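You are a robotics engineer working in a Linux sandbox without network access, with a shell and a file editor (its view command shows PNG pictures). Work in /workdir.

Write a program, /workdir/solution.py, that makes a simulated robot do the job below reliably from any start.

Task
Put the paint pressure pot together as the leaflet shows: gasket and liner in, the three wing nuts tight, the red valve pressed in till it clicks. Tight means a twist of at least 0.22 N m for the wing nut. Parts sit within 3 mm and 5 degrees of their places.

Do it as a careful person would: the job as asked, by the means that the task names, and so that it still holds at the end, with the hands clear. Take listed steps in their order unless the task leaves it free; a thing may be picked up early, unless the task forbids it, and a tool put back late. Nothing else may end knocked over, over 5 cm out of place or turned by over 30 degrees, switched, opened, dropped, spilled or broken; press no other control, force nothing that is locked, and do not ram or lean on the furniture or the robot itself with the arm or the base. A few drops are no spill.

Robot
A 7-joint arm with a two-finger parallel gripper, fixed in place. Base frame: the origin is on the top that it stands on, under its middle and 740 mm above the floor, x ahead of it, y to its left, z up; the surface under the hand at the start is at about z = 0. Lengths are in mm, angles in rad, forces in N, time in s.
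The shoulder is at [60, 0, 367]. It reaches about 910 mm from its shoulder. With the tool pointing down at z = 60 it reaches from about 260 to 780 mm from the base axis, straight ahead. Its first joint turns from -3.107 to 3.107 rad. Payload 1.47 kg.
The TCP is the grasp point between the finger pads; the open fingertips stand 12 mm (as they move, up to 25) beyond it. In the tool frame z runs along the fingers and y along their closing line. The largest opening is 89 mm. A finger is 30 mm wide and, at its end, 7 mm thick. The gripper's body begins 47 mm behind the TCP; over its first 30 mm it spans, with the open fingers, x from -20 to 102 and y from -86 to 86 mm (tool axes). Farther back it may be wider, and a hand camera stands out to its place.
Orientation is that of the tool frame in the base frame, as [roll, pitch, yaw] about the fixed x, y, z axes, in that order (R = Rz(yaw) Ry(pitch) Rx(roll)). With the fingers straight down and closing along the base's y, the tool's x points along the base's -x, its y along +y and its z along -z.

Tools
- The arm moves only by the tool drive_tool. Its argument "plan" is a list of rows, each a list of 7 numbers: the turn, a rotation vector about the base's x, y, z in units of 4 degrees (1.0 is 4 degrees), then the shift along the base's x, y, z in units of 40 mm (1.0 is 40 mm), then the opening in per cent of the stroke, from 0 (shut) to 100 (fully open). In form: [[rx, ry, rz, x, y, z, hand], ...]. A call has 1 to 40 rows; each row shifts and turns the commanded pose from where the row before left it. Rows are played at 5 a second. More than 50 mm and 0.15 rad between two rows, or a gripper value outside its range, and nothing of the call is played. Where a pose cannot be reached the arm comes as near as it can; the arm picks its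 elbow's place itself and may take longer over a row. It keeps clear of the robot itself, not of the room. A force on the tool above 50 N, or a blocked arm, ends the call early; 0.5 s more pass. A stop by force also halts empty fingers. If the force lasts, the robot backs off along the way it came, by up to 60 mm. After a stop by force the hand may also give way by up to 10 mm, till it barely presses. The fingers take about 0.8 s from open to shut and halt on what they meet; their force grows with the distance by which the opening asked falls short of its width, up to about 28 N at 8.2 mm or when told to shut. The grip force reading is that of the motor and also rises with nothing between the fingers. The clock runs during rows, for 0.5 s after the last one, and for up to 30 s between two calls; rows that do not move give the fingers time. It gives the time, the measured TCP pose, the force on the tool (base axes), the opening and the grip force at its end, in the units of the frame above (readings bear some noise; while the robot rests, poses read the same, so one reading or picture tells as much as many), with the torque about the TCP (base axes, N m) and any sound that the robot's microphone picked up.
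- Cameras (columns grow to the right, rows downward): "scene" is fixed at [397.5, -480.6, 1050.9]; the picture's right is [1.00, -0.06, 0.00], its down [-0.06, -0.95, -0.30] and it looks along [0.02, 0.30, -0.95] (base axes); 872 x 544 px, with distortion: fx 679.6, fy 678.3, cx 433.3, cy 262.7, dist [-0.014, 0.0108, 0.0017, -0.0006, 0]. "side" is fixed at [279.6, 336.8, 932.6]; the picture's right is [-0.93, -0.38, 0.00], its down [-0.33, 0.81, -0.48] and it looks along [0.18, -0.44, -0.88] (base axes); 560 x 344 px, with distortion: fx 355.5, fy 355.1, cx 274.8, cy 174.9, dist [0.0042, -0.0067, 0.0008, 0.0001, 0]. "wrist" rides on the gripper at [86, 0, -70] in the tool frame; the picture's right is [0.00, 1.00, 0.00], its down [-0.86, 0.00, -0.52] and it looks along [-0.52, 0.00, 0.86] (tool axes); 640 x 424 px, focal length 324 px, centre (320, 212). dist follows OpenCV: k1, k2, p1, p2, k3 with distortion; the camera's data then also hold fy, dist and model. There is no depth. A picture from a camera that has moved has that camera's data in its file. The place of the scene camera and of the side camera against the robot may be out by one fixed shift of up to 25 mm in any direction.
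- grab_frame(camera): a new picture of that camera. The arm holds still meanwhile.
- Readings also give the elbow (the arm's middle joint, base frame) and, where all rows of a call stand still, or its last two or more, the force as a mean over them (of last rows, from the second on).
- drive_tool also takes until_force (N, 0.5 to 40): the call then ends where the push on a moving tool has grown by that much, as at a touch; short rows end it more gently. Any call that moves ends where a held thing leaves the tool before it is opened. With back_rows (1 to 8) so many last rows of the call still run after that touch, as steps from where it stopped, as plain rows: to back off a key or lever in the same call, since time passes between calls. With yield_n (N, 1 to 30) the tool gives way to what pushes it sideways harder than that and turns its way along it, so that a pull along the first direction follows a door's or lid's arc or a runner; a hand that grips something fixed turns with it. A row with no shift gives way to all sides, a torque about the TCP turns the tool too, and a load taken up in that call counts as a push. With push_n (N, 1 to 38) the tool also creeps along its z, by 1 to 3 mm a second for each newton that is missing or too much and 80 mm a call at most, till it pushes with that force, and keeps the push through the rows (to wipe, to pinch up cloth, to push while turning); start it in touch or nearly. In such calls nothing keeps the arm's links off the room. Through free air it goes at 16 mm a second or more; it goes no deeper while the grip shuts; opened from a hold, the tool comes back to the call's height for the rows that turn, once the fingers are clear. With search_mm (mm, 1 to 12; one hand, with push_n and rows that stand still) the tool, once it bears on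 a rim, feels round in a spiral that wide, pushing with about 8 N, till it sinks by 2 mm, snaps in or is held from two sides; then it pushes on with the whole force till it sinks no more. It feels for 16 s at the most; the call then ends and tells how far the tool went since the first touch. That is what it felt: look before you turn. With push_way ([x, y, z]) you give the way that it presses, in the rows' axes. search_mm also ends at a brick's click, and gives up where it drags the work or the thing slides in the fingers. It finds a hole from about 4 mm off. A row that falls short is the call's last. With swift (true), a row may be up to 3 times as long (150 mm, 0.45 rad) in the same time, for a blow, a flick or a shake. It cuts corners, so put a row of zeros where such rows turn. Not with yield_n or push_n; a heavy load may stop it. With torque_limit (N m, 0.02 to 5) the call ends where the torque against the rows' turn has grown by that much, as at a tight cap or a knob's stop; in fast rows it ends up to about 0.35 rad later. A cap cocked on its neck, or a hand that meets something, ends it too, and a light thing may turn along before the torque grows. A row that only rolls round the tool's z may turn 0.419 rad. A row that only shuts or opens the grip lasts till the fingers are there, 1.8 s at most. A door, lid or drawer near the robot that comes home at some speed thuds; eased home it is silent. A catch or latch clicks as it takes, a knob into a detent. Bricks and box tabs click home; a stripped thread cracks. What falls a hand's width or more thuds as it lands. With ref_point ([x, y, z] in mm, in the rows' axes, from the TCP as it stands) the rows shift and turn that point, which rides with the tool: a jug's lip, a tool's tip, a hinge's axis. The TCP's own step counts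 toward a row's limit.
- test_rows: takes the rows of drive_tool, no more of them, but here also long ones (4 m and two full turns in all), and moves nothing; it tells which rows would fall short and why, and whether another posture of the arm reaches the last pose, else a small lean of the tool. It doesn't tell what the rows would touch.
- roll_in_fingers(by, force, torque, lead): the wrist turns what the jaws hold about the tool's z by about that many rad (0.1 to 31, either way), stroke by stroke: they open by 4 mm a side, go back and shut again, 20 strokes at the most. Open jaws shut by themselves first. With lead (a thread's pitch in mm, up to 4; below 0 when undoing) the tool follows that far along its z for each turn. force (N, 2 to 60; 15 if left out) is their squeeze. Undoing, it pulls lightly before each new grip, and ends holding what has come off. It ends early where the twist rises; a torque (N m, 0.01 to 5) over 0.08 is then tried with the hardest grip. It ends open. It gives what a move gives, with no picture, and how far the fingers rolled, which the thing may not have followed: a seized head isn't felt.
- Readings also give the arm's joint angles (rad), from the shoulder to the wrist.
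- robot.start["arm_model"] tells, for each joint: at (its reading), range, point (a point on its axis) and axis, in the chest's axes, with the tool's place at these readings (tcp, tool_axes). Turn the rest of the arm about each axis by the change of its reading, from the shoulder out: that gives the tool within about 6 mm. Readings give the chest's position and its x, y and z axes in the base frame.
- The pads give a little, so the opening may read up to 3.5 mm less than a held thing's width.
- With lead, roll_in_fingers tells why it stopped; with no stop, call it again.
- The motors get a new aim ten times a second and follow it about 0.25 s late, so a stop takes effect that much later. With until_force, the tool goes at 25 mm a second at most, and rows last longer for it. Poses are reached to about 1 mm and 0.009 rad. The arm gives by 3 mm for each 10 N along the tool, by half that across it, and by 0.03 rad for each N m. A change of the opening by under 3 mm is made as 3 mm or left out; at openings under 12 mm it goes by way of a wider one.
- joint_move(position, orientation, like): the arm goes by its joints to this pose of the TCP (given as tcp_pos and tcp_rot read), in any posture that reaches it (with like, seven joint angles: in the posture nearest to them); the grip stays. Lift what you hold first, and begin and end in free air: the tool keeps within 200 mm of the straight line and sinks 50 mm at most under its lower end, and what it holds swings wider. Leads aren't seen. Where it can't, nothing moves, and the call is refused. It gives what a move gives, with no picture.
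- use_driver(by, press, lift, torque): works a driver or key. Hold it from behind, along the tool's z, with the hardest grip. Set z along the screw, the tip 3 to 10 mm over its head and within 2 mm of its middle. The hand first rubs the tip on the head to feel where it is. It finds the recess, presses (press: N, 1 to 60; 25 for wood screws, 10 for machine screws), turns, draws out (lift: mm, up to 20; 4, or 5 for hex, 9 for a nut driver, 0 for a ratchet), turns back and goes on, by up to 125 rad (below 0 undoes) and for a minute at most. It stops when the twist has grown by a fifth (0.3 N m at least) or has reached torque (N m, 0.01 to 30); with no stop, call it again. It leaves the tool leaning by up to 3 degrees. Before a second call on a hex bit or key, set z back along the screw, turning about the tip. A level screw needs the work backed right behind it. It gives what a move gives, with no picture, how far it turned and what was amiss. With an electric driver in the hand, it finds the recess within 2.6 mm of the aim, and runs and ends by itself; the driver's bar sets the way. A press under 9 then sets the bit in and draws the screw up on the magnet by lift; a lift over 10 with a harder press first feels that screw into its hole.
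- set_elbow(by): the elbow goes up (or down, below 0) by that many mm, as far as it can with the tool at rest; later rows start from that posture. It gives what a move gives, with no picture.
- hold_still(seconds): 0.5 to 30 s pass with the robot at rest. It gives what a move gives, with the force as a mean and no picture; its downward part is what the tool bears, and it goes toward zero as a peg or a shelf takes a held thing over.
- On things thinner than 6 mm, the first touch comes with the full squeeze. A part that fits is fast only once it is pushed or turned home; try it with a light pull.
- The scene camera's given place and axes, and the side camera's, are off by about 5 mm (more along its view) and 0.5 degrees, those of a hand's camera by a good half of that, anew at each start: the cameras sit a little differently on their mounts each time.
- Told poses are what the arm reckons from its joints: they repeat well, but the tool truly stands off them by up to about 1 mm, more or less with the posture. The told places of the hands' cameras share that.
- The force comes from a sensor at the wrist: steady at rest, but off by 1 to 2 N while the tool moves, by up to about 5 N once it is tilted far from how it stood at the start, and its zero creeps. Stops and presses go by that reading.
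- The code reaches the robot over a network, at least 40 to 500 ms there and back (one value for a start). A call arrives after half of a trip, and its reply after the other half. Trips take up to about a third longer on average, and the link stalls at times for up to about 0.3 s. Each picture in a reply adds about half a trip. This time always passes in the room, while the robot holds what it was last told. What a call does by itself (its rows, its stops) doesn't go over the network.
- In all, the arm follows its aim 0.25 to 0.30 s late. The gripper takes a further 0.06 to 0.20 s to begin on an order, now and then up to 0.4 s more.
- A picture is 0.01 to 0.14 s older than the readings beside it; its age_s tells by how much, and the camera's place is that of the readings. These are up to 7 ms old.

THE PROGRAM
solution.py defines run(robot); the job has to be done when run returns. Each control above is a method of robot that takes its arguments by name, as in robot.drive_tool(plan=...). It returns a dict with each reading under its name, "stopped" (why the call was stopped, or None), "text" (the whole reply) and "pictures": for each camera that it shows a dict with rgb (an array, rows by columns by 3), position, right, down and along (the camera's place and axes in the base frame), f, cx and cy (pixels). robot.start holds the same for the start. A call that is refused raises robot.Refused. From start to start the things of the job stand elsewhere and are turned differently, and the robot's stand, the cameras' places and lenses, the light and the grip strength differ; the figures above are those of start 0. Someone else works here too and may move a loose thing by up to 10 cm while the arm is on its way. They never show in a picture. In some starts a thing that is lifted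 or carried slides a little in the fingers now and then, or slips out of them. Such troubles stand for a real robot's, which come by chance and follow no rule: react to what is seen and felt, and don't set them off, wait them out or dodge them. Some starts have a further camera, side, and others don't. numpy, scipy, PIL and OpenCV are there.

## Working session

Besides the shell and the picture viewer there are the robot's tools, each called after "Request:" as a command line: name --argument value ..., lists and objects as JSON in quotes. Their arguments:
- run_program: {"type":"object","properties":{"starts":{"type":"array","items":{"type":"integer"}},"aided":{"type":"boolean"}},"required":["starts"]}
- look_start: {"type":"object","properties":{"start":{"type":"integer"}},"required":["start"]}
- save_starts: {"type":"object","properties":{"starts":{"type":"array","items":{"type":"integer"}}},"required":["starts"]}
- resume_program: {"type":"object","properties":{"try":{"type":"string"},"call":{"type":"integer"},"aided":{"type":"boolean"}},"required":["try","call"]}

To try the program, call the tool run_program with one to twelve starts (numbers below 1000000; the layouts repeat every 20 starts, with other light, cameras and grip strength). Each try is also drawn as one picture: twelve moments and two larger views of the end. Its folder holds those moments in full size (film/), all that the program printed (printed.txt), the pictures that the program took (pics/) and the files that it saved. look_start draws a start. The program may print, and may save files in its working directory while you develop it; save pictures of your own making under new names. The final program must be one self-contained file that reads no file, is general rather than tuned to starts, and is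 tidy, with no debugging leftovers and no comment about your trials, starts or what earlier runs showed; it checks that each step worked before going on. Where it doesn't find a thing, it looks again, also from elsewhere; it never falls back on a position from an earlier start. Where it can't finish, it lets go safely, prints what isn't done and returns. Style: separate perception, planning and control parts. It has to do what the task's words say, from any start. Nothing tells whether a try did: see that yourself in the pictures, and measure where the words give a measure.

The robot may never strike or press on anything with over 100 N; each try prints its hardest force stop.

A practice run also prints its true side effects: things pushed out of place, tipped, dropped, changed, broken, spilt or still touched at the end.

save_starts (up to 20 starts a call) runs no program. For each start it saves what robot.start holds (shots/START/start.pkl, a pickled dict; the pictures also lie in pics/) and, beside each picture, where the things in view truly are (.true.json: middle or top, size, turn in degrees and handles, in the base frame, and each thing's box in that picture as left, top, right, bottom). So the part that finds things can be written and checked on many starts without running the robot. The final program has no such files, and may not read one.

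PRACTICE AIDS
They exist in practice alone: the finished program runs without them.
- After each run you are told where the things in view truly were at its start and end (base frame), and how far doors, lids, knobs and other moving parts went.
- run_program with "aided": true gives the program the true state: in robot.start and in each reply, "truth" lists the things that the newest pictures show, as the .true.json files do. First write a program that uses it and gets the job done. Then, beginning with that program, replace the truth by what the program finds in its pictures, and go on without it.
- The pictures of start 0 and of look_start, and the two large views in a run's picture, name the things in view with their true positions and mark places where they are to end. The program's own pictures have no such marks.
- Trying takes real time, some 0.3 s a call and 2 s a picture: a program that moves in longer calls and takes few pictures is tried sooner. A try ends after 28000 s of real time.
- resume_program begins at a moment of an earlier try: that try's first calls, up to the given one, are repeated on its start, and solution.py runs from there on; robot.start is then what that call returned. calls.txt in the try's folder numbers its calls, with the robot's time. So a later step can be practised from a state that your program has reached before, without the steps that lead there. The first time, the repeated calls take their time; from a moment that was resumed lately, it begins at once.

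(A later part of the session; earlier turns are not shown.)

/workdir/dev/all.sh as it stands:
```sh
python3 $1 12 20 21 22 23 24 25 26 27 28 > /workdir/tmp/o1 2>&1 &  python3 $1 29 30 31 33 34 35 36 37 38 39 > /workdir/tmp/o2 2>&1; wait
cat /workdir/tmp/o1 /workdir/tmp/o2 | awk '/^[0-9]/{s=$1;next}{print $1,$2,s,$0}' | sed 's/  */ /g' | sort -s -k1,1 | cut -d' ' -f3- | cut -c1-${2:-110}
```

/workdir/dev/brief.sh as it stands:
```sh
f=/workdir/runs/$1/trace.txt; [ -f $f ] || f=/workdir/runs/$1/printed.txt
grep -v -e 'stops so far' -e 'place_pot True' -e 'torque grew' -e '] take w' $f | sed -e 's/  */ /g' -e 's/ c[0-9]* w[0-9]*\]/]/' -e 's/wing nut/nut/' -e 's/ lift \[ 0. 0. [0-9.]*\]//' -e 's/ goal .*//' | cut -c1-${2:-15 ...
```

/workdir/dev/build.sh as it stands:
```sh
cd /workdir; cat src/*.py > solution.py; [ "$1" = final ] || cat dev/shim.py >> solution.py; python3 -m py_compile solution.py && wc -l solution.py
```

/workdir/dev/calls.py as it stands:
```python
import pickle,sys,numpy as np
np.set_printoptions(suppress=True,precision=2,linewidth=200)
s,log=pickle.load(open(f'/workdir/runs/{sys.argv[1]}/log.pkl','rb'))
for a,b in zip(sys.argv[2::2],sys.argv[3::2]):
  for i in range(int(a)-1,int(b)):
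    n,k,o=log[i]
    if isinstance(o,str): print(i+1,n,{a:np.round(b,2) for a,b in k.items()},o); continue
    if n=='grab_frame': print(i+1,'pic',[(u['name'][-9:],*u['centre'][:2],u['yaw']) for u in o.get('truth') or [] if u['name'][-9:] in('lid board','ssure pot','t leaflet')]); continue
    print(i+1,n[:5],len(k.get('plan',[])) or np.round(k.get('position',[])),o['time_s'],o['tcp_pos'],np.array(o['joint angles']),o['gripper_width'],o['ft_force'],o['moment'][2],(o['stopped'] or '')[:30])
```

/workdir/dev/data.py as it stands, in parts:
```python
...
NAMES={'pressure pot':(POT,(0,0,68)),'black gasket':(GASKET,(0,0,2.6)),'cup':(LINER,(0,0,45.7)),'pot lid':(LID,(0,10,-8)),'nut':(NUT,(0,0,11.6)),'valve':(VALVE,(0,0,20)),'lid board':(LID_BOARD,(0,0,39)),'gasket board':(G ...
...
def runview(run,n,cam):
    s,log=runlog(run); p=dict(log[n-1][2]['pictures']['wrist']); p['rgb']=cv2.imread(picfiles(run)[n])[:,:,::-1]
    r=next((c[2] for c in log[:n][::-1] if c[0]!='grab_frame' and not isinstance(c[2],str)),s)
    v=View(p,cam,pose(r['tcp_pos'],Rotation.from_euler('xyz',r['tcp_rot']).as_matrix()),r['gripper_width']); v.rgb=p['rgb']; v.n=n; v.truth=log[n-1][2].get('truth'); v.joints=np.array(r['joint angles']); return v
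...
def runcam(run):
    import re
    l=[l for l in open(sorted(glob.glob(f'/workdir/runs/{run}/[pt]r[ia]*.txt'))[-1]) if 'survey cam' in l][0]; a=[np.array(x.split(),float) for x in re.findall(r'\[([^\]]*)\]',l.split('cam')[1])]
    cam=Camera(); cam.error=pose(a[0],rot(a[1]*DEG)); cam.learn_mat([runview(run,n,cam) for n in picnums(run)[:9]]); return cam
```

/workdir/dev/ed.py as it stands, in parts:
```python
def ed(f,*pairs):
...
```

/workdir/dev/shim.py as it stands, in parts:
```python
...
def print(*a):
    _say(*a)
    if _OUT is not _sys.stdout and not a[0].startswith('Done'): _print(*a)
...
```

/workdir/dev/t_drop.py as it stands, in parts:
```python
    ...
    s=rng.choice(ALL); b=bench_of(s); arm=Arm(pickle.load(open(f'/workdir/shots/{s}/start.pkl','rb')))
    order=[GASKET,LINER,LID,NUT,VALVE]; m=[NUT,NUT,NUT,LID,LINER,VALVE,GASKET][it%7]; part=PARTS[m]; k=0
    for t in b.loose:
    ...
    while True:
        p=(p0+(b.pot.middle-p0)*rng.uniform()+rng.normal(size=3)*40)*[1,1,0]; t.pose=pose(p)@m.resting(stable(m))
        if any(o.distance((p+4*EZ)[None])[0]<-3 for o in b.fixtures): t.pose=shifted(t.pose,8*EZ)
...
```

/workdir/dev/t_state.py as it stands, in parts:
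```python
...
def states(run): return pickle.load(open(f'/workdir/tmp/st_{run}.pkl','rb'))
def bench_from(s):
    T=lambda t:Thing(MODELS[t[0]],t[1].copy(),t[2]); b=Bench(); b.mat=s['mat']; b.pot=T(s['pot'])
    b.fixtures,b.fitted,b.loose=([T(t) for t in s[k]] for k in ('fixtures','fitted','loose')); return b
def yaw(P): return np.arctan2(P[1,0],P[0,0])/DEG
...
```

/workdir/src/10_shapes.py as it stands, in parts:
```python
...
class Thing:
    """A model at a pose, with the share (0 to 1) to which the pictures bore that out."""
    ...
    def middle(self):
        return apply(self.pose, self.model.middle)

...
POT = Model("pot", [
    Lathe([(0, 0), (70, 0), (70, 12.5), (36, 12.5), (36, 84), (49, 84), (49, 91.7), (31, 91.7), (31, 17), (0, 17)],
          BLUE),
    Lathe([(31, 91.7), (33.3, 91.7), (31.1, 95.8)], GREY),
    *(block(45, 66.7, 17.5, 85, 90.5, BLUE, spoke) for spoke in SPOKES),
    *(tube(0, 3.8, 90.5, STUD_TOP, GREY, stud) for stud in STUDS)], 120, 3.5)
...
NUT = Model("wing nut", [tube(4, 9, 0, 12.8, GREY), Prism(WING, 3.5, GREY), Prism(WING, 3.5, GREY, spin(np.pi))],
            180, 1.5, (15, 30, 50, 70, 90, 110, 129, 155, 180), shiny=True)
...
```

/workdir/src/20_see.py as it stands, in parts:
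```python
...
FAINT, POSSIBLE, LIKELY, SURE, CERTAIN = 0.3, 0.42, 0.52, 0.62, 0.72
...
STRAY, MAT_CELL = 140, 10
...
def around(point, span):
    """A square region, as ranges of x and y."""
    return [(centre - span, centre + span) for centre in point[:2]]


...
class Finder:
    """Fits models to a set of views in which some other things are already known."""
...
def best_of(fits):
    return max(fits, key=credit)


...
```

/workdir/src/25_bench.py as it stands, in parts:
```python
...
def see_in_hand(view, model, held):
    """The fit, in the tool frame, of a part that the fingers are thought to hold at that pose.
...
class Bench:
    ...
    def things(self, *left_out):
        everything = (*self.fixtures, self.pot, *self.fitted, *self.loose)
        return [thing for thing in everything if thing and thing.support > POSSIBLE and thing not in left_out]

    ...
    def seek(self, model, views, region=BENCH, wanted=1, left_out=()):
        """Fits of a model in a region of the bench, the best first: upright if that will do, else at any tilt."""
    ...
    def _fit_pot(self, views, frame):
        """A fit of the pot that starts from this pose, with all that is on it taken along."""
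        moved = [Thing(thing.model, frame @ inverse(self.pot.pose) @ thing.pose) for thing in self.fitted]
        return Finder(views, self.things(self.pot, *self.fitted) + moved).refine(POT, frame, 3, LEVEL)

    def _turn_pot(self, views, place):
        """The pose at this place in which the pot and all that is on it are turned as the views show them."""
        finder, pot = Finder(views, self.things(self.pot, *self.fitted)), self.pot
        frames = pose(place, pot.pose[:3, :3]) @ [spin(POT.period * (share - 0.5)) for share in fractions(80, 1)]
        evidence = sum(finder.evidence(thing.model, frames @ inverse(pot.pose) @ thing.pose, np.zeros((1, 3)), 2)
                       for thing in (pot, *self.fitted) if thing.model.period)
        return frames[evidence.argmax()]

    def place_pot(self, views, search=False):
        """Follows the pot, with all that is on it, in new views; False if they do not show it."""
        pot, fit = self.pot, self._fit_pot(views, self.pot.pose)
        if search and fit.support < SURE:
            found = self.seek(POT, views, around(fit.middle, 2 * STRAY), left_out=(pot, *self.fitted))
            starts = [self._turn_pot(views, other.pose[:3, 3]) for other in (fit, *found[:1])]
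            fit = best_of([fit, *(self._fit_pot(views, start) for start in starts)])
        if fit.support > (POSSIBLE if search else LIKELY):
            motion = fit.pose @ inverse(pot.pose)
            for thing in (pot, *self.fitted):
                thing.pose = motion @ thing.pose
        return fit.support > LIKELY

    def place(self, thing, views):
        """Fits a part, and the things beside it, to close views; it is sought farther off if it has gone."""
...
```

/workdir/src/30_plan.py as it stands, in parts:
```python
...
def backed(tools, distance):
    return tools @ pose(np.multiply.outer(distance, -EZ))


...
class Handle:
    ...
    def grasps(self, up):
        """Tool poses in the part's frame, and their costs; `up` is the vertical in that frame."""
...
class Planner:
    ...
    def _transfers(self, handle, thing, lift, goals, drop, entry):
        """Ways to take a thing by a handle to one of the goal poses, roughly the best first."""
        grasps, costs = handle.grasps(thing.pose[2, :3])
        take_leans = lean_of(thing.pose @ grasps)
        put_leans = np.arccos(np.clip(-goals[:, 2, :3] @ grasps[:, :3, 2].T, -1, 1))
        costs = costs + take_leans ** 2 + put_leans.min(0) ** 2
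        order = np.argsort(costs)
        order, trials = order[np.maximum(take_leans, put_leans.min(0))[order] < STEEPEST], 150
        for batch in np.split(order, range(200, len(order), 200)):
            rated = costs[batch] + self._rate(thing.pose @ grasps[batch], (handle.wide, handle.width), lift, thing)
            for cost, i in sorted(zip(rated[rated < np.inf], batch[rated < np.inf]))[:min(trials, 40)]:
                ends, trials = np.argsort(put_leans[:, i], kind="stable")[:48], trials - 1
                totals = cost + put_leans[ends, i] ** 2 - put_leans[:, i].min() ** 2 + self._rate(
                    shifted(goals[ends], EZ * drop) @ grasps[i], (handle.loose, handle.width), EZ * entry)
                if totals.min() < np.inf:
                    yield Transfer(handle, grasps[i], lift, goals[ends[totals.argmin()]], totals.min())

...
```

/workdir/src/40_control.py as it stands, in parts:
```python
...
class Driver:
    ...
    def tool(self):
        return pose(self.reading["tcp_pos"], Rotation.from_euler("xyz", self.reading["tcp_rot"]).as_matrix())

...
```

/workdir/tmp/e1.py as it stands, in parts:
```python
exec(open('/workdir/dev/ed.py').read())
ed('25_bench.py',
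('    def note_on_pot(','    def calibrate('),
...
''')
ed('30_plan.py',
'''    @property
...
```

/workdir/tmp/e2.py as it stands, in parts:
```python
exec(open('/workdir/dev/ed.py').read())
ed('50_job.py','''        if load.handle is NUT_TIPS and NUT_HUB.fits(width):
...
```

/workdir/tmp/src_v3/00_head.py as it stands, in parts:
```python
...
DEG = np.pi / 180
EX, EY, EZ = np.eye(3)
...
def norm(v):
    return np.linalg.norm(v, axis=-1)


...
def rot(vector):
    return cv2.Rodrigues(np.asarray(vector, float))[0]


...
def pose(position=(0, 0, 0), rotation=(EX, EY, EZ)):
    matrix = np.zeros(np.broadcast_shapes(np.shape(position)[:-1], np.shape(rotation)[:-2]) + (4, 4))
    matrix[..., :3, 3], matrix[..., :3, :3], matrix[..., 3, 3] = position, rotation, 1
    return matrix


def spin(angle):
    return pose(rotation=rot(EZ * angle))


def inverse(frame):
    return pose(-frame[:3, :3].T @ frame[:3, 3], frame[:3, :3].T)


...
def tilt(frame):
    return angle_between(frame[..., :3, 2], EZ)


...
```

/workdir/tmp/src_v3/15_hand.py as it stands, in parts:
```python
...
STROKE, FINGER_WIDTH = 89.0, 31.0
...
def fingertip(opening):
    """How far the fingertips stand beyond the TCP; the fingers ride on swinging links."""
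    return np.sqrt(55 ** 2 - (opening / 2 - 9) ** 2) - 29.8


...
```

```bash
cd /workdir && cat > tmp/e3.py <<'E'
exec(open('/workdir/dev/ed.py').read())
ed('25_bench.py',
('    def _turn_pot(','        if fit.support > (POSSIBLE if search'),
'''    def _turn_pot(self, views, fit):
        """A fit at the same place, with the pot and all that is on it turned as the views show them."""
        finder, pot = Finder(views, self.things(self.pot, *self.fitted)), self.pot
        frames = pose(fit.pose[:3, 3], pot.pose[:3, :3]) @ [spin(angle * DEG) for angle in np.arange(-60, 60, 1.5)]
        evidence = sum(finder.evidence(thing.model, frames @ inverse(pot.pose) @ thing.pose, np.zeros((1, 3)), 2)
                       for thing in (pot, *self.fitted) if thing.model.period)
        return self._fit_pot(views, frames[evidence.argmax()])

    def place_pot(self, views, search=False):
        """Follows the pot, with all that is on it, in new views; False if they do not show it."""
        pot, fit = self.pot, self._fit_pot(views, self.pot.pose)
        if search and fit.support < CERTAIN:
            found = self.seek(POT, views, around(fit.middle, 2 * STRAY), left_out=(pot, *self.fitted))
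            fit = best_of([fit, *(self._turn_pot(views, other) for other in found[:1])])
            fit = best_of([fit, self._turn_pot(views, fit)])
''')
E
python3 tmp/e3.py; cd dev; cat > t_misc.py <<'E'
from t_state import *
def desc(t): return '%s %s T%.0f Y%.0f s%.2f'%(t.model.name,t.middle.round(1),tilt(t.pose)/DEG,yaw(t.pose),t.support)
def truth(vs,m): return {(tuple(u['centre']),u['tilt'],u['yaw']) for v in vs for u in v.truth or [] for n,(mm,o) in NAMES.items() if mm is m and u['name'].endswith(n)}
if __name__=='__main__':
  for run,lo,hi in (('025_start63',165,171),('025_start77',480,560)):
    cam=runcam(run)
    for kind,ns,s,arg in states(run):
        if kind=='place' and lo<=ns[-1]<=hi:
            b=bench_from(s); vs=[runview(run,n,cam) for n in ns]; t=(b.loose+b.fitted)[arg]; t0=time.time(); print(ns,desc(t))
            if norm(t.middle-b.pot.middle)<POT.radius: b.place_pot(vs,True)
            b.place(t,vs); print('   ->',desc(t),truth(vs,t.model),'%.0fs'%(time.time()-t0),flush=True)
E
python3 t_state.py 1 025_start66 > ../tmp/o1 2>&1 & python3 t_misc.py; wait; grep -c True ../tmp/o1; grep False ../tmp/o1; sh brief.sh 025_start76 | grep -A8 'w37 cost 5.96'; python3 calls.py 025_start76 228 250
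```

```text
[168, 170] wing nut [446.   29.8  11.1] T1 Y16 s0.30
   -> wing nut [431.6  31.7 138.4] T0 Y160 s0.68 {((603.0, -400.0, 12.0), 0, -70.0), ((625.0, -314.0, 20.0), 0, -163.0), ((430.0, 32.0, 138.0), 0, -20.0)} 9s
[485, 489] valve [ 590.6 -139.6   19.9] T1 Y18 s0.30
   -> valve [ 585.6 -141.7   20. ] T66 Y22 s0.08 {((516.0, 68.0, 10.0), 90, 111.0)} 2s
[507, 509] valve [483.7  94.2  28.4] T68 Y-11 s0.54
   -> valve [515.4  67.6  10.2] T91 Y-70 s0.70 {((516.0, 68.0, 10.0), 90, 111.0)} 1s
[507, 509, 511, 514] valve [515.4  67.6  10.2] T91 Y-70 s0.69
   -> valve [515.5  67.7   9.9] T90 Y-69 s0.76 {((516.0, 68.0, 10.0), 90, 111.0)} 1s
[528, 530] valve [515.4  68.1  10.1] T91 Y-69 s0.30
   -> valve [508.3  51.9  20. ] T179 Y-4 s0.82 {((509.0, 52.0, 20.0), 180, -10.0)} 1s
[540, 542] valve [513.6  40.9  26.6] T94 Y29 s0.66
   -> valve [508.4  52.   20. ] T180 Y6 s0.80 {((509.0, 52.0, 20.0), 180, -10.0)} 2s
[554, 556] valve [493.4  60.   25.8] T105 Y96 s0.67
   -> valve [508.5  52.   20. ] T179 Y9 s0.80 {((509.0, 52.0, 20.0), 180, -10.0)} 2s
18
66 283 2 6 s0.70 err [ 1.7 12.3] -32.2 s0.22 -> False err [-0.3 -2. ] -2.7 2s
[226 481s] to_seat w37 cost 5.96 lean 1/90 tipz 15.5
[235 502s] REFUSED joint_move it found no way there; nothing moved
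[240 526s] place_pot False 1v pot [ 389.6 -129.3 -0. ] T0.0 Y40 s0.81 | err [-0.4 -0.3 -0. ] T0 Y-79.0
[249 543s] see_in_hand d [-5.9 0. -2.2] r [-0.1 10.7 0.7] w16.7 nut [ 447.6 -120.1 139.1] T10.7 Y175 s0.47 | err [-0.7 1.9 -3.5] T3 Y-54.0
[249 543s] place_pot False 1v pot [ 390. -129. -0.] T0.0 Y40 s0.81 | err [ 0. -0. -0.] T0 Y-79.0
[251 544s] see_in_hand d [-0.5 0.2 -0.4] r [ 0. -3. 0.3] w16.7 nut [ 447.3 -120. 143.6] T3.0 Y175 s0.46 | err [-0.8 1.5 -4.8] T8 Y-54.0
[251 544s] place_pot False 1v pot [ 390. -129. -0.] T0.0 Y40 s0.81 | err [ 0. -0. -0.] T0 Y-79.0
[253 548s] move False left [-0.1 -0.2 8.6] F [-0.8, -1.0, 0.3]
[255 552s] move False left [1. 0.1 8.2] F [-1.1, -1.2, 0.5]
228 joint [ 683. -330.   70.] 492.0 [682.5, -329.9, 70.9] [-0.49  1.18  0.01  0.95  0.    0.99  0.29] 54.3 [-0.6, -0.3, -0.8] 0.0 
229 pic [('ssure pot', 390.0, -129.0, -79.0), ('lid board', 571.0, -263.0, -49.0)]
230 drive 3 494.9 [683.5, -330.3, 25.1] [-0.49  1.29  0.01  0.87  0.    0.96  0.29] 54.3 [-0.7, -0.5, -0.7] 0.0 
231 drive 1 497.1 [683.7, -330.2, 25.6] [-0.49  1.29  0.01  0.87  0.    0.96  0.29] 35.5 [-0.3, -0.2, 0.3] -0.01 
232 drive 4 498.6 [682.8, -330.2, 67.7] [-0.49  1.19  0.    0.94  0.01  0.99  0.29] 16.7 [-0.7, -0.3, -1.1] -0.01 
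233 joint [ 683. -330.  142.] 499.8 [683.3, -329.6, 142.0] [-0.49  1.06  0.    0.96  0.01  1.1   0.29] 16.7 [-0.7, 0.2, -1.2] 0.0 
234 joint [ 683. -330.  217.] 501.7 [683.0, -330.3, 215.8] [-0.49  0.98 -0.    0.88  0.01  1.26  0.29] 16.7 [-0.4, -0.5, -0.9] 0.0 
235 joint_move {'position': array([ 451.38, -134.01,  255.98]), 'like': array([-0.75,  0.95,  0.04,  1.36,  0.71,  2.24, -2.61]), 'orientation': array([-1.78, -1.57,  0.52])} it found no way there; nothing moved
236 drive 40 511.2 [557.6, -239.8, 163.9] [-0.76  0.99  0.3   1.08  0.1   1.64 -0.8 ] 16.7 [-0.6, -0.8, -0.6] -0.09 
237 drive 40 519.9 [474.1, -153.2, 214.1] [-1.1   1.06  0.65  1.31  0.25  1.93 -1.83] 16.7 [-0.9, -1.3, -0.7] -0.2 
238 drive 17 524.0 [451.2, -134.5, 256.4] [-1.27  1.14  0.81  1.42  0.34  2.   -2.24] 16.7 [-0.9, -0.7, -0.7] -0.18 
239 joint [ 451. -134.  160.] 525.7 [451.7, -133.8, 159.9] [-0.75  1.18  0.05  1.24  0.66  2.16 -2.68] 16.7 [-0.9, -1.1, -0.8] -0.19 
240 pic [('ssure pot', 390.0, -129.0, -79.0), ('lid board', 571.0, -263.0, -49.0), ('t leaflet', 599.0, 158.0, -50.0)]
241 joint [ 451. -134.  216.] 527.8 [451.1, -133.2, 215.5] [-0.76  1.03  0.06  1.33  0.68  2.2  -2.64] 16.7 [-0.5, -1.4, -0.8] -0.16 
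242 joint [ 436. -248.  206.] 531.4 [435.9, -248.0, 205.6] [-0.57  0.11 -0.02  2.29  0.01  0.74 -1.22] 16.7 [-0.4, -0.5, -1.2] -0.01 
243 pic [('ssure pot', 390.0, -129.0, -79.0), ('lid board', 571.0, -263.0, -49.0), ('t leaflet', 599.0, 158.0, -50.0)]
244 joint [ 263. -110.  206.] 534.9 [262.8, -110.2, 205.6] [-0.5  -0.72  0.01  3.02  0.01  0.84  0.96] 16.7 [-0.3, -0.4, -0.9] 0.0 
245 pic [('ssure pot', 390.0, -129.0, -79.0), ('lid board', 571.0, -263.0, -49.0), ('t leaflet', 599.0, 158.0, -50.0)]
246 joint [ 360. -105.  243.] 538.8 [359.4, -104.7, 242.2] [-0.59  0.16 -0.02  2.17  0.36  1.52 -0.85] 16.7 [-0.6, -0.9, -0.9] -0.11 
247 joint [ 452. -134.  216.] 541.8 [452.4, -134.6, 215.9] [-0.74  1.03  0.03  1.33  0.7   2.2  -2.65] 16.7 [-0.9, -1.1, -0.9] -0.19 
248 joint [ 452. -134.  160.] 542.8 [452.2, -135.0, 160.0] [-0.75  1.17  0.04  1.25  0.67  2.15 -2.68] 16.7 [-0.6, -1.2, -1.2] -0.17 
249 pic [('ssure pot', 390.0, -129.0, -79.0), ('lid board', 571.0, -263.0, -49.0), ('t leaflet', 599.0, 158.0, -50.0)]
250 drive 2 544.5 [450.1, -130.1, 167.4] [-0.7   0.98  0.01  1.44  0.63  1.99 -2.74] 16.7 [-0.6, -1.0, -1.1] -0.14 
```

```bash
cd /workdir/dev && cat > t_flip.py <<'E'
from t_misc import *
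run='025_start76'; cam=runcam(run); v=runview(run,249,cam)
held=inverse(v.tool)@pose((446.6,-118.9,144.5),rot(EZ*175*DEG))
for n in (240,243,245,249):
    v=runview(run,n,cam); fits=[see_in_hand(v,NUT,held@spin(a*DEG)) for a in range(30,151,15)]; b=best_of(fits)
    print([round(f.support,2) for f in fits],desc(Thing(NUT,v.tool@b.pose,b.support)),truth([v],NUT))
E
python3 t_flip.py; sed -e 's/m=\[NUT,NUT,NUT,LID,LINER,VALVE,GASKET\]\[it%7\]/m=VALVE/' -e 's/m.resting(stable(m))/m.resting(rot(EX*np.pi))/' t_drop.py > t_drop2.py; python3 t_drop2.py 1 10
```

```text
[np.float64(0.48), np.float64(0.5), np.float64(0.4), np.float64(0.17), np.float64(0.19), np.float64(0.16), np.float64(0.39), np.float64(0.6), np.float64(0.16)] wing nut [ 448.9 -125.5  155.2] T3 Y-54 s0.60 {((448.0, -124.0, 154.0), 3, -54.0), ((352.0, -85.0, 131.0), 0, 133.0), ((370.0, -183.0, 131.0), 0, -87.0)}
[np.float64(0.21), np.float64(0.23), np.float64(0.19), np.float64(0.14), np.float64(0.08), np.float64(0.22), np.float64(0.46), np.float64(0.27), np.float64(0.23)] wing nut [ 430.7 -251.4  194.1] T90 Y-54 s0.46 {((432.0, -251.0, 195.0), 87, -62.0), ((370.0, -183.0, 131.0), 0, -87.0), ((352.0, -85.0, 131.0), 0, 133.0)}
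[np.float64(0.2), np.float64(0.44), np.float64(0.2), np.float64(0.19), np.float64(0.09), np.float64(0.11), np.float64(0.48), np.float64(0.59), np.float64(0.32)] wing nut [262.2 -99.9 191.2] T88 Y176 s0.59 {((262.0, -105.0, 195.0), 87, 179.0), ((352.0, -85.0, 131.0), 0, 133.0), ((370.0, -183.0, 131.0), 0, -87.0)}
[np.float64(0.5), np.float64(0.51), np.float64(0.3), np.float64(0.19), np.float64(0.18), np.float64(0.18), np.float64(0.42), np.float64(0.6), np.float64(0.23)] wing nut [ 449.5 -126.7  155.5] T3 Y-53 s0.60 {((370.0, -183.0, 131.0), 0, -87.0), ((449.0, -124.0, 154.0), 3, -54.0), ((352.0, -85.0, 131.0), 0, 133.0)}
valve 28 T180 z12 pot59 r306 | MAT w20 cost 2.55 lean 40/52 T88 | SEAT w20 cost 2.23 lean 18/70  7s
valve 29 T180 z12 pot53 r408 | MAT w20 cost 2.51 lean 40/52 T88 | SEAT w20 cost 2.04 lean 38/50  7s
valve 26 T180 z8 pot298 r687 | MAT w20 cost 2.42 lean 50/42 T88 | SEAT w20 cost 2.60 lean 38/50  8s
valve 27 T180 z12 pot49 r434 | MAT w20 cost 3.16 lean 60/32 T88 | SEAT w20 cost 2.60 lean 38/50  9s
valve 24 T180 z0 pot153 r543 | MAT w20 cost 0.87 lean 30/30 T180 | MAT w20 cost 0.87 lean 30/30 T180 | MAT w20 cost 0.87 lean 30/30 T180 | MAT w20 cost 0.87 lean 30/30 T180 | MAT w20 cost 0.87 lean 30/30 T180 62s
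valve 21 T180 z0 pot231 r427 | MAT w20 cost 0.87 lean 30/30 T180 | MAT w20 cost 0.87 lean 30/30 T180 | MAT w20 cost 0.87 lean 30/30 T180 | MAT w20 cost 0.87 lean 30/30 T180 | MAT w20 cost 0.87 lean 30/30 T180 59s
valve 28 T180 z0 pot142 r414 | MAT w20 cost 0.87 lean 30/30 T180 | MAT w20 cost 0.87 lean 30/30 T180 | MAT w20 cost 0.87 lean 30/30 T180 | MAT w20 cost 0.87 lean 30/30 T180 | MAT w20 cost 0.87 lean 30/30 T180 64s
valve 31 T180 z12 pot67 r542 | MAT w20 cost 2.49 lean 40/52 T88 | SEAT w20 cost 2.05 lean 38/50  8s
valve 30 T180 z8 pot198 r547 | MAT w20 cost 0.87 lean 30/30 T180 | MAT w20 cost 0.87 lean 30/30 T180 | MAT w20 cost 0.87 lean 30/30 T180 | MAT w20 cost 0.87 lean 30/30 T180 | MAT w20 cost 0.87 lean 30/30 T180 64s
valve 36 T180 z0 pot158 r478 | MAT w20 cost 0.87 lean 30/30 T180 | MAT w20 cost 0.87 lean 30/30 T180 | MAT w20 cost 0.87 lean 30/30 T180 | MAT w20 cost 0.87 lean 30/30 T180 | MAT w20 cost 0.87 lean 30/30 T180 64s
```

```bash
cd /workdir && cat > tmp/e4.py <<'E'
exec(open('/workdir/dev/ed.py').read())
ed('30_plan.py',
'''        put_leans = np.arccos(np.clip(-goals[:, 2, :3] @ grasps[:, :3, 2].T, -1, 1))
''','''        ups, kinds = np.unique(goals[:, 2].round(4), axis=0, return_inverse=True)
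        ups, kinds = np.einsum("ni,gij->ngj", ups, backed(grasps, -fingertip(handle.width))), kinds.ravel()
        above_mat = ups[..., 3] + drop > np.abs(ups[..., :2]) @ (FINGER_WIDTH / 2 - 0.5, handle.loose / 2)
        put_leans = np.where(above_mat, np.arccos(np.clip(-ups[..., 2], -1, 1)), np.pi)
''',
'''np.argsort(put_leans[:, i], kind''','''np.argsort(put_leans[kinds, i], kind''',
'put_leans[ends, i] ** 2','put_leans[kinds[ends], i] ** 2')
E
python3 tmp/e4.py; cd dev; python3 t_drop.py 5 28 > ../tmp/o1 2>&1 & cd /workdir/dev; python3 t_drop2.py 1 10; sh brief.sh 025_start77 | grep -A12 '^\[514'; python3 calls.py 025_start77 518 526; wait; cat ../tmp/o1
```

```text
valve 28 T180 z12 pot59 r306 | MAT w20 cost 2.55 lean 40/52 T88 | SEAT w20 cost 2.23 lean 18/70  5s
valve 29 T180 z12 pot53 r408 | MAT w20 cost 2.51 lean 40/52 T88 | SEAT w20 cost 2.04 lean 38/50  4s
valve 26 T180 z8 pot298 r687 | MAT w20 cost 2.42 lean 50/42 T88 | SEAT w20 cost 2.60 lean 38/50  4s
valve 27 T180 z12 pot49 r434 | MAT w20 cost 3.16 lean 60/32 T88 | SEAT w20 cost 2.60 lean 38/50  6s
valve 24 T180 z0 pot153 r543 | MAT w20 cost 2.51 lean 40/52 T88 | SEAT w20 cost 2.05 lean 38/50  4s
valve 21 T180 z0 pot231 r427 | MAT w20 cost 2.60 lean 50/42 T88 | SEAT w20 cost 2.60 lean 38/50  4s
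valve 28 T180 z0 pot142 r414 | MAT w20 cost 2.61 lean 50/42 T88 | SEAT w20 cost 2.60 lean 38/50  4s
valve 31 T180 z12 pot67 r542 | MAT w20 cost 2.49 lean 40/52 T88 | SEAT w20 cost 2.05 lean 38/50  5s
valve 30 T180 z8 pot198 r547 | MAT w20 cost 2.50 lean 50/42 T88 | SEAT w20 cost 2.60 lean 38/50  4s
valve 36 T180 z0 pot158 r478 | MAT w20 cost 2.50 lean 40/52 T88 | SEAT w20 cost 2.05 lean 38/50  4s
[514 1125s] place 4v valve [534. 75. 10.4] T90.9 Y-69 s0.79 | err [-0.6 -0.4 0.1] T90 Y111.0
[514 1125s] to_seat w20 cost 2.67 lean 41/50 tipz 20.0
[523 1145s] ! joint_move ['stopped: the held thing left the tool; the commanded pose is now the measured one']
[523 1145s] Trying again: the valve slipped out of the fingers.
[530 1155s] place 2v valve [507.8 51.9 -7.3] T0.0 Y-5 s0.29 | err [-1.2 -0.1 -7.3] T180 Y-10.0
[542 1178s] place 2v valve [509.1 51.9 5.3] T3.8 Y1 s0.29 | err [-1.2 -0.1 5.2] T180 Y-10.0
[556 1202s] place 2v valve [508.3 51.6 6.8] T0.0 Y7 s0.26 | err [-0.7 -0.4 6.8] T180 Y-10.0
[563 1217s] place 2v valve [-85.9 619.2 21.6] T83.0 Y35 s0.58 | err [-581.5 552.5 4. ] T180 Y-10.0
[565 1225s] place 3v valve [-26.5 622.6 15.4] T68.3 Y16 s0.42 | err [-527.3 554. 2.8] T180 Y-10.0
[571 1239s] place 4v valve [-32. 630.4 11.4] T68.1 Y17 s0.10 | err [-532.5 561.9 -1.2] T180 Y-10.0
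[598 1284s] place 2v valve [507.9 51.8 -7.4] T0.0 Y3 s0.30 | err [-1.1 -0.2 -7.4] T180 Y-10.0
[631 1344s] place 2v valve [ 62.3 653.4 1.1] T70.2 Y13 s0.27 | err [-439.7 583.9 -12.2] T180 Y-10.0
[638 1356s] place 2v valve [505.4 35. 19.1] T80.6 Y-10 s0.31 | err [0.1 2.4 2.3] T180 Y-10.0
[663 1402s] place 2v valve [504.6 57.5 19.5] T40.9 Y6 s0.27 | err [ 2.5 -5.6 14.6] T180 Y-10.0
518 joint [473.  51.  64.] 1135.0 [472.0, 51.0, 63.6] [-0.13  0.73  0.04  2.72 -0.35 -0.99 -0.2 ] 37.6 [-0.6, -0.6, -0.2] 0.02 
519 pic [('ssure pot', 440.0, -121.0, 142.0), ('t leaflet', 658.0, 202.0, -44.0), ('lid board', 629.0, -227.0, -45.0)]
520 drive 3 1138.6 [499.7, 61.6, 29.6] [-0.1   0.87  0.06  2.57 -0.3  -0.98 -0.2 ] 37.6 [-0.5, -0.6, -0.2] 0.04 
521 drive 1 1140.3 [499.7, 61.2, 29.8] [-0.1   0.87  0.06  2.57 -0.3  -0.98 -0.2 ] 19.9 [-0.6, -0.8, 0.1] 0.01 
522 drive 4 1142.8 [500.1, 61.4, 72.5] [-0.12  0.69  0.07  2.66 -0.33 -0.89 -0.16] 19.9 [-0.5, -0.5, -0.5] 0.02 
523 joint [500.  62. 147.] 1144.9 [499.7, 61.8, 147.1] [-0.12  0.35  0.03  2.76 -0.47 -0.69  0.  ] 0.0 [-0.3, 0.0, -0.5] -0.03 the held thing left the tool; 
524 drive 1 1146.3 [499.7, 61.8, 147.0] [-0.12  0.35  0.03  2.76 -0.47 -0.69  0.  ] 10.0 [-0.3, -0.3, -0.4] 0.01 
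525 drive 3 1147.8 [471.5, 50.6, 180.8] [-0.2   0.15  0.03  2.87 -0.64 -0.62  0.1 ] 10.0 [-0.5, -0.5, -0.8] 0.03 
526 drive 1 1149.7 [472.0, 50.7, 180.6] [-0.2   0.16  0.03  2.87 -0.64 -0.61  0.1 ] 88.8 [-0.5, -0.1, -0.3] -0.02 
nut 33 T90 z0 pot164 r601 | MAT w22 cost 4.52 lean 2/2 T90 | SEAT w37 cost 4.54 lean 40/50  14s
nut 36 T0 z8 pot151 r489 | SEAT w18 cost 0.19 lean 0/0  1s
nut 12 T129 z12 pot66 r396 | MAT NONE | PUSH lean 20 2s | MAT w37 cost 1.95 lean 1/1 T129 | SEAT w37 cost 6.58 lean 39/90  18s
lid 12 T56 z-0 pot147 r470 | SEAT w26 cost 0.60 lean 27/30  1s
liner 34 T90 z8 pot298 r346 | SEAT w58 cost 1.52 lean 45/45  1s
valve 34 T86 z12 pot63 r363 | SEAT w20 cost 3.50 lean 45/80  5s
gasket 12 T180 z8 pot163 r195 | MAT NONE | PUSH lean 20 1s | MAT NONE | PUSH lean 20 2s | MAT NONE | PUSH lean 20 2s | MAT NONE | PUSH lean 20 3s | MAT NONE | PUSH lean 40 2s 10s
nut 30 T90 z8 pot188 r561 | SEAT w37 cost 5.28 lean 31/60  5s
nut 34 T90 z-0 pot399 r725 | SEAT w37 cost 3.69 lean 30/60  2s
nut 37 T90 z8 pot291 r667 | SEAT w37 cost 5.85 lean 10/90  5s
lid 20 T180 z0 pot114 r555 | MAT w7 cost 2.35 lean 30/30 T180 | MAT w7 cost 4.09 lean 60/64 T56 | SEAT w26 cost 0.56 lean 36/20  12s
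liner 37 T90 z0 pot99 r301 | SEAT w58 cost 1.51 lean 45/45  1s
valve 20 T86 z0 pot99 r500 | SEAT w20 cost 3.48 lean 16/90  4s
gasket 26 T180 z0 pot118 r284 | MAT NONE | PUSH lean 20 1s | MAT NONE | PUSH lean 20 2s | MAT NONE | PUSH lean 20 1s | MAT NONE | PUSH lean 20 1s | MAT NONE | PUSH NONE[('gasket board', 48)] 6s
nut 31 T0 z8 pot192 r670 | SEAT w18 cost 0.23 lean 0/0  1s
nut 22 T90 z8 pot163 r639 | MAT w22 cost 4.31 lean 3/3 T90 | SEAT w37 cost 3.74 lean 40/50  13s
nut 35 T129 z0 pot127 r408 | MAT w37 cost 1.85 lean 1/1 T129 | SEAT w37 cost 5.07 lean 59/70  9s
lid 39 T56 z0 pot152 r537 | SEAT w26 cost 0.54 lean 27/30  1s
liner 39 T0 z0 pot178 r271 | SEAT w58 cost 0.07 lean 0/0  2s
valve 23 T86 z0 pot144 r399 | SEAT w20 cost 2.30 lean 6/80  2s
gasket 35 T0 z8 pot178 r270 | SEAT w18 cost 0.31 lean 10/10  1s
nut 23 T90 z8 pot213 r551 | SEAT w37 cost 6.46 lean 1/90  4s
nut 27 T90 z8 pot191 r616 | SEAT w37 cost 5.38 lean 12/80  5s
nut 33 T0 z0 pot156 r604 | SEAT w18 cost 0.16 lean 0/0  2s
lid 22 T56 z8 pot189 r684 | SEAT w26 cost 0.92 lean 19/40  1s
liner 25 T90 z-0 pot130 r472 | SEAT w58 cost 2.59 lean 33/75  2s
valve 30 T86 z0 pot220 r511 | SEAT w20 cost 2.16 lean 6/80  2s
gasket 26 T0 z8 pot281 r282 | SEAT w18 cost 1.35 lean 0/0  2s
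```

```bash
cd /workdir && sed -i 's/t.pose=pose(p)@m.resting(stable(m))/t.pose=pose(p)@m.resting(stable(m) if m is not GASKET else np.eye(3))/' dev/t_drop.py && awk 'length>120' src/*.py; sh dev/build.sh && cd dev && timeout 560 sh all.sh t_dry.py 260
```

```text
1990 solution.py
12 dry [9, 4, 4, 4, 9, 8, 6] 145 132 rad (-2.9, 'lid board', 'lid') (188, 'nuts') ['lid:w7 c4.2 60/68'] 36s
20 dry [9, 4, 4, 4, 9, 8, 6] 125 108 rad (9.4, 'wing nut', 'valve') (176, 'nuts') ['wing nut:w4 c2.8 30/30'] 34s
21 dry [9, 4, 4, 4, 9, 8, 6] 126 102 rad (7.7, 'pot', 'nuts') (174, 'lid') [] 28s
22 dry [9, 4, 4, 4, 9, 8, 6] 119 101 rad (8.3, 'wing nut', 'valve') (202, 'nuts') [] 26s
23 dry [9, 4, 4, 4, 9, 8, 6] 124 110 rad (7.1, 'pot', 'liner') (200, 'gasket') [] 28s
24 dry [9, 4, 4, 4, 9, 8, 6] 123 101 rad (10.5, "robot's foot", 'gasket') (181, 'lid') [] 27s
25 dry [9, 4, 4, 4, 9, 8, 6] 130 103 rad (7.0, 'lid', 'nuts') (197, 'nuts') [] 30s
26 dry [9, 4, 4, 4, 9, 8, 6] 123 105 rad (7.0, 'lid board', 'valve') (181, 'lid') [] 30s
27 dry [9, 4, 4, 4, 9, 8, 6] 129 122 rad (9.2, 'lid', 'nuts') (171, 'nuts') ['lid:w26 c2.4 42/70'] 31s
28 dry [9, 4, 4, 4, 9, 8, 6] 129 117 rad (6.9, 'pot', 'liner') (195, 'nuts') [] 28s
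29 dry [9, 4, 4, 4, 9, 8, 6] 122 103 rad (10.3, 'lid', 'nuts') (189, 'valve') [] 30s
30 dry [9, 4, 4, 4, 9, 8, 6] 124 108 rad (8.2, 'pot', 'gasket') (208, 'nuts') [] 23s
31 dry [9, 4, 4, 4, 9, 8, 6] 126 108 rad (10.8, 'lid board', 'nuts') (217, 'nuts') [] 25s
33 dry [9, 4, 4, 4, 9, 8, 6] 119 102 rad (7.5, 'liner', 'gasket') (205, 'nuts') [] 27s
34 dry [9, 4, 4, 4, 9, 8, 6] 123 110 rad (10.6, 'pot', 'liner') (211, 'nuts') [] 28s
35 dry [9, 4, 4, 4, 9, 8, 6] 121 108 rad (11.3, 'pot', 'liner') (210, 'nuts') [] 28s
36 dry [9, 4, 4, 4, 9, 8, 6] 134 124 rad (7.0, 'pot', 'liner') (240, 'nuts') ['wing nut:w37 c5.7 10/90', 'SINK'] 31s
37 dry [9, 4, 4, 4, 9, 8, 6] 127 108 rad (11.0, 'lid board', 'valve') (180, 'valve') ['wing nut:w37 c2.8 40/40'] 33s
38 dry [9, 4, 4, 4, 9, 8, 6] 124 100 rad (8.9, 'lid', 'nuts') (182, 'nuts') [] 28s
39 dry [9, 4, 4, 4, 9, 8, 6] 126 96 rad (11.3, 'pot', 'liner') (181, 'nuts') [] 29s
```

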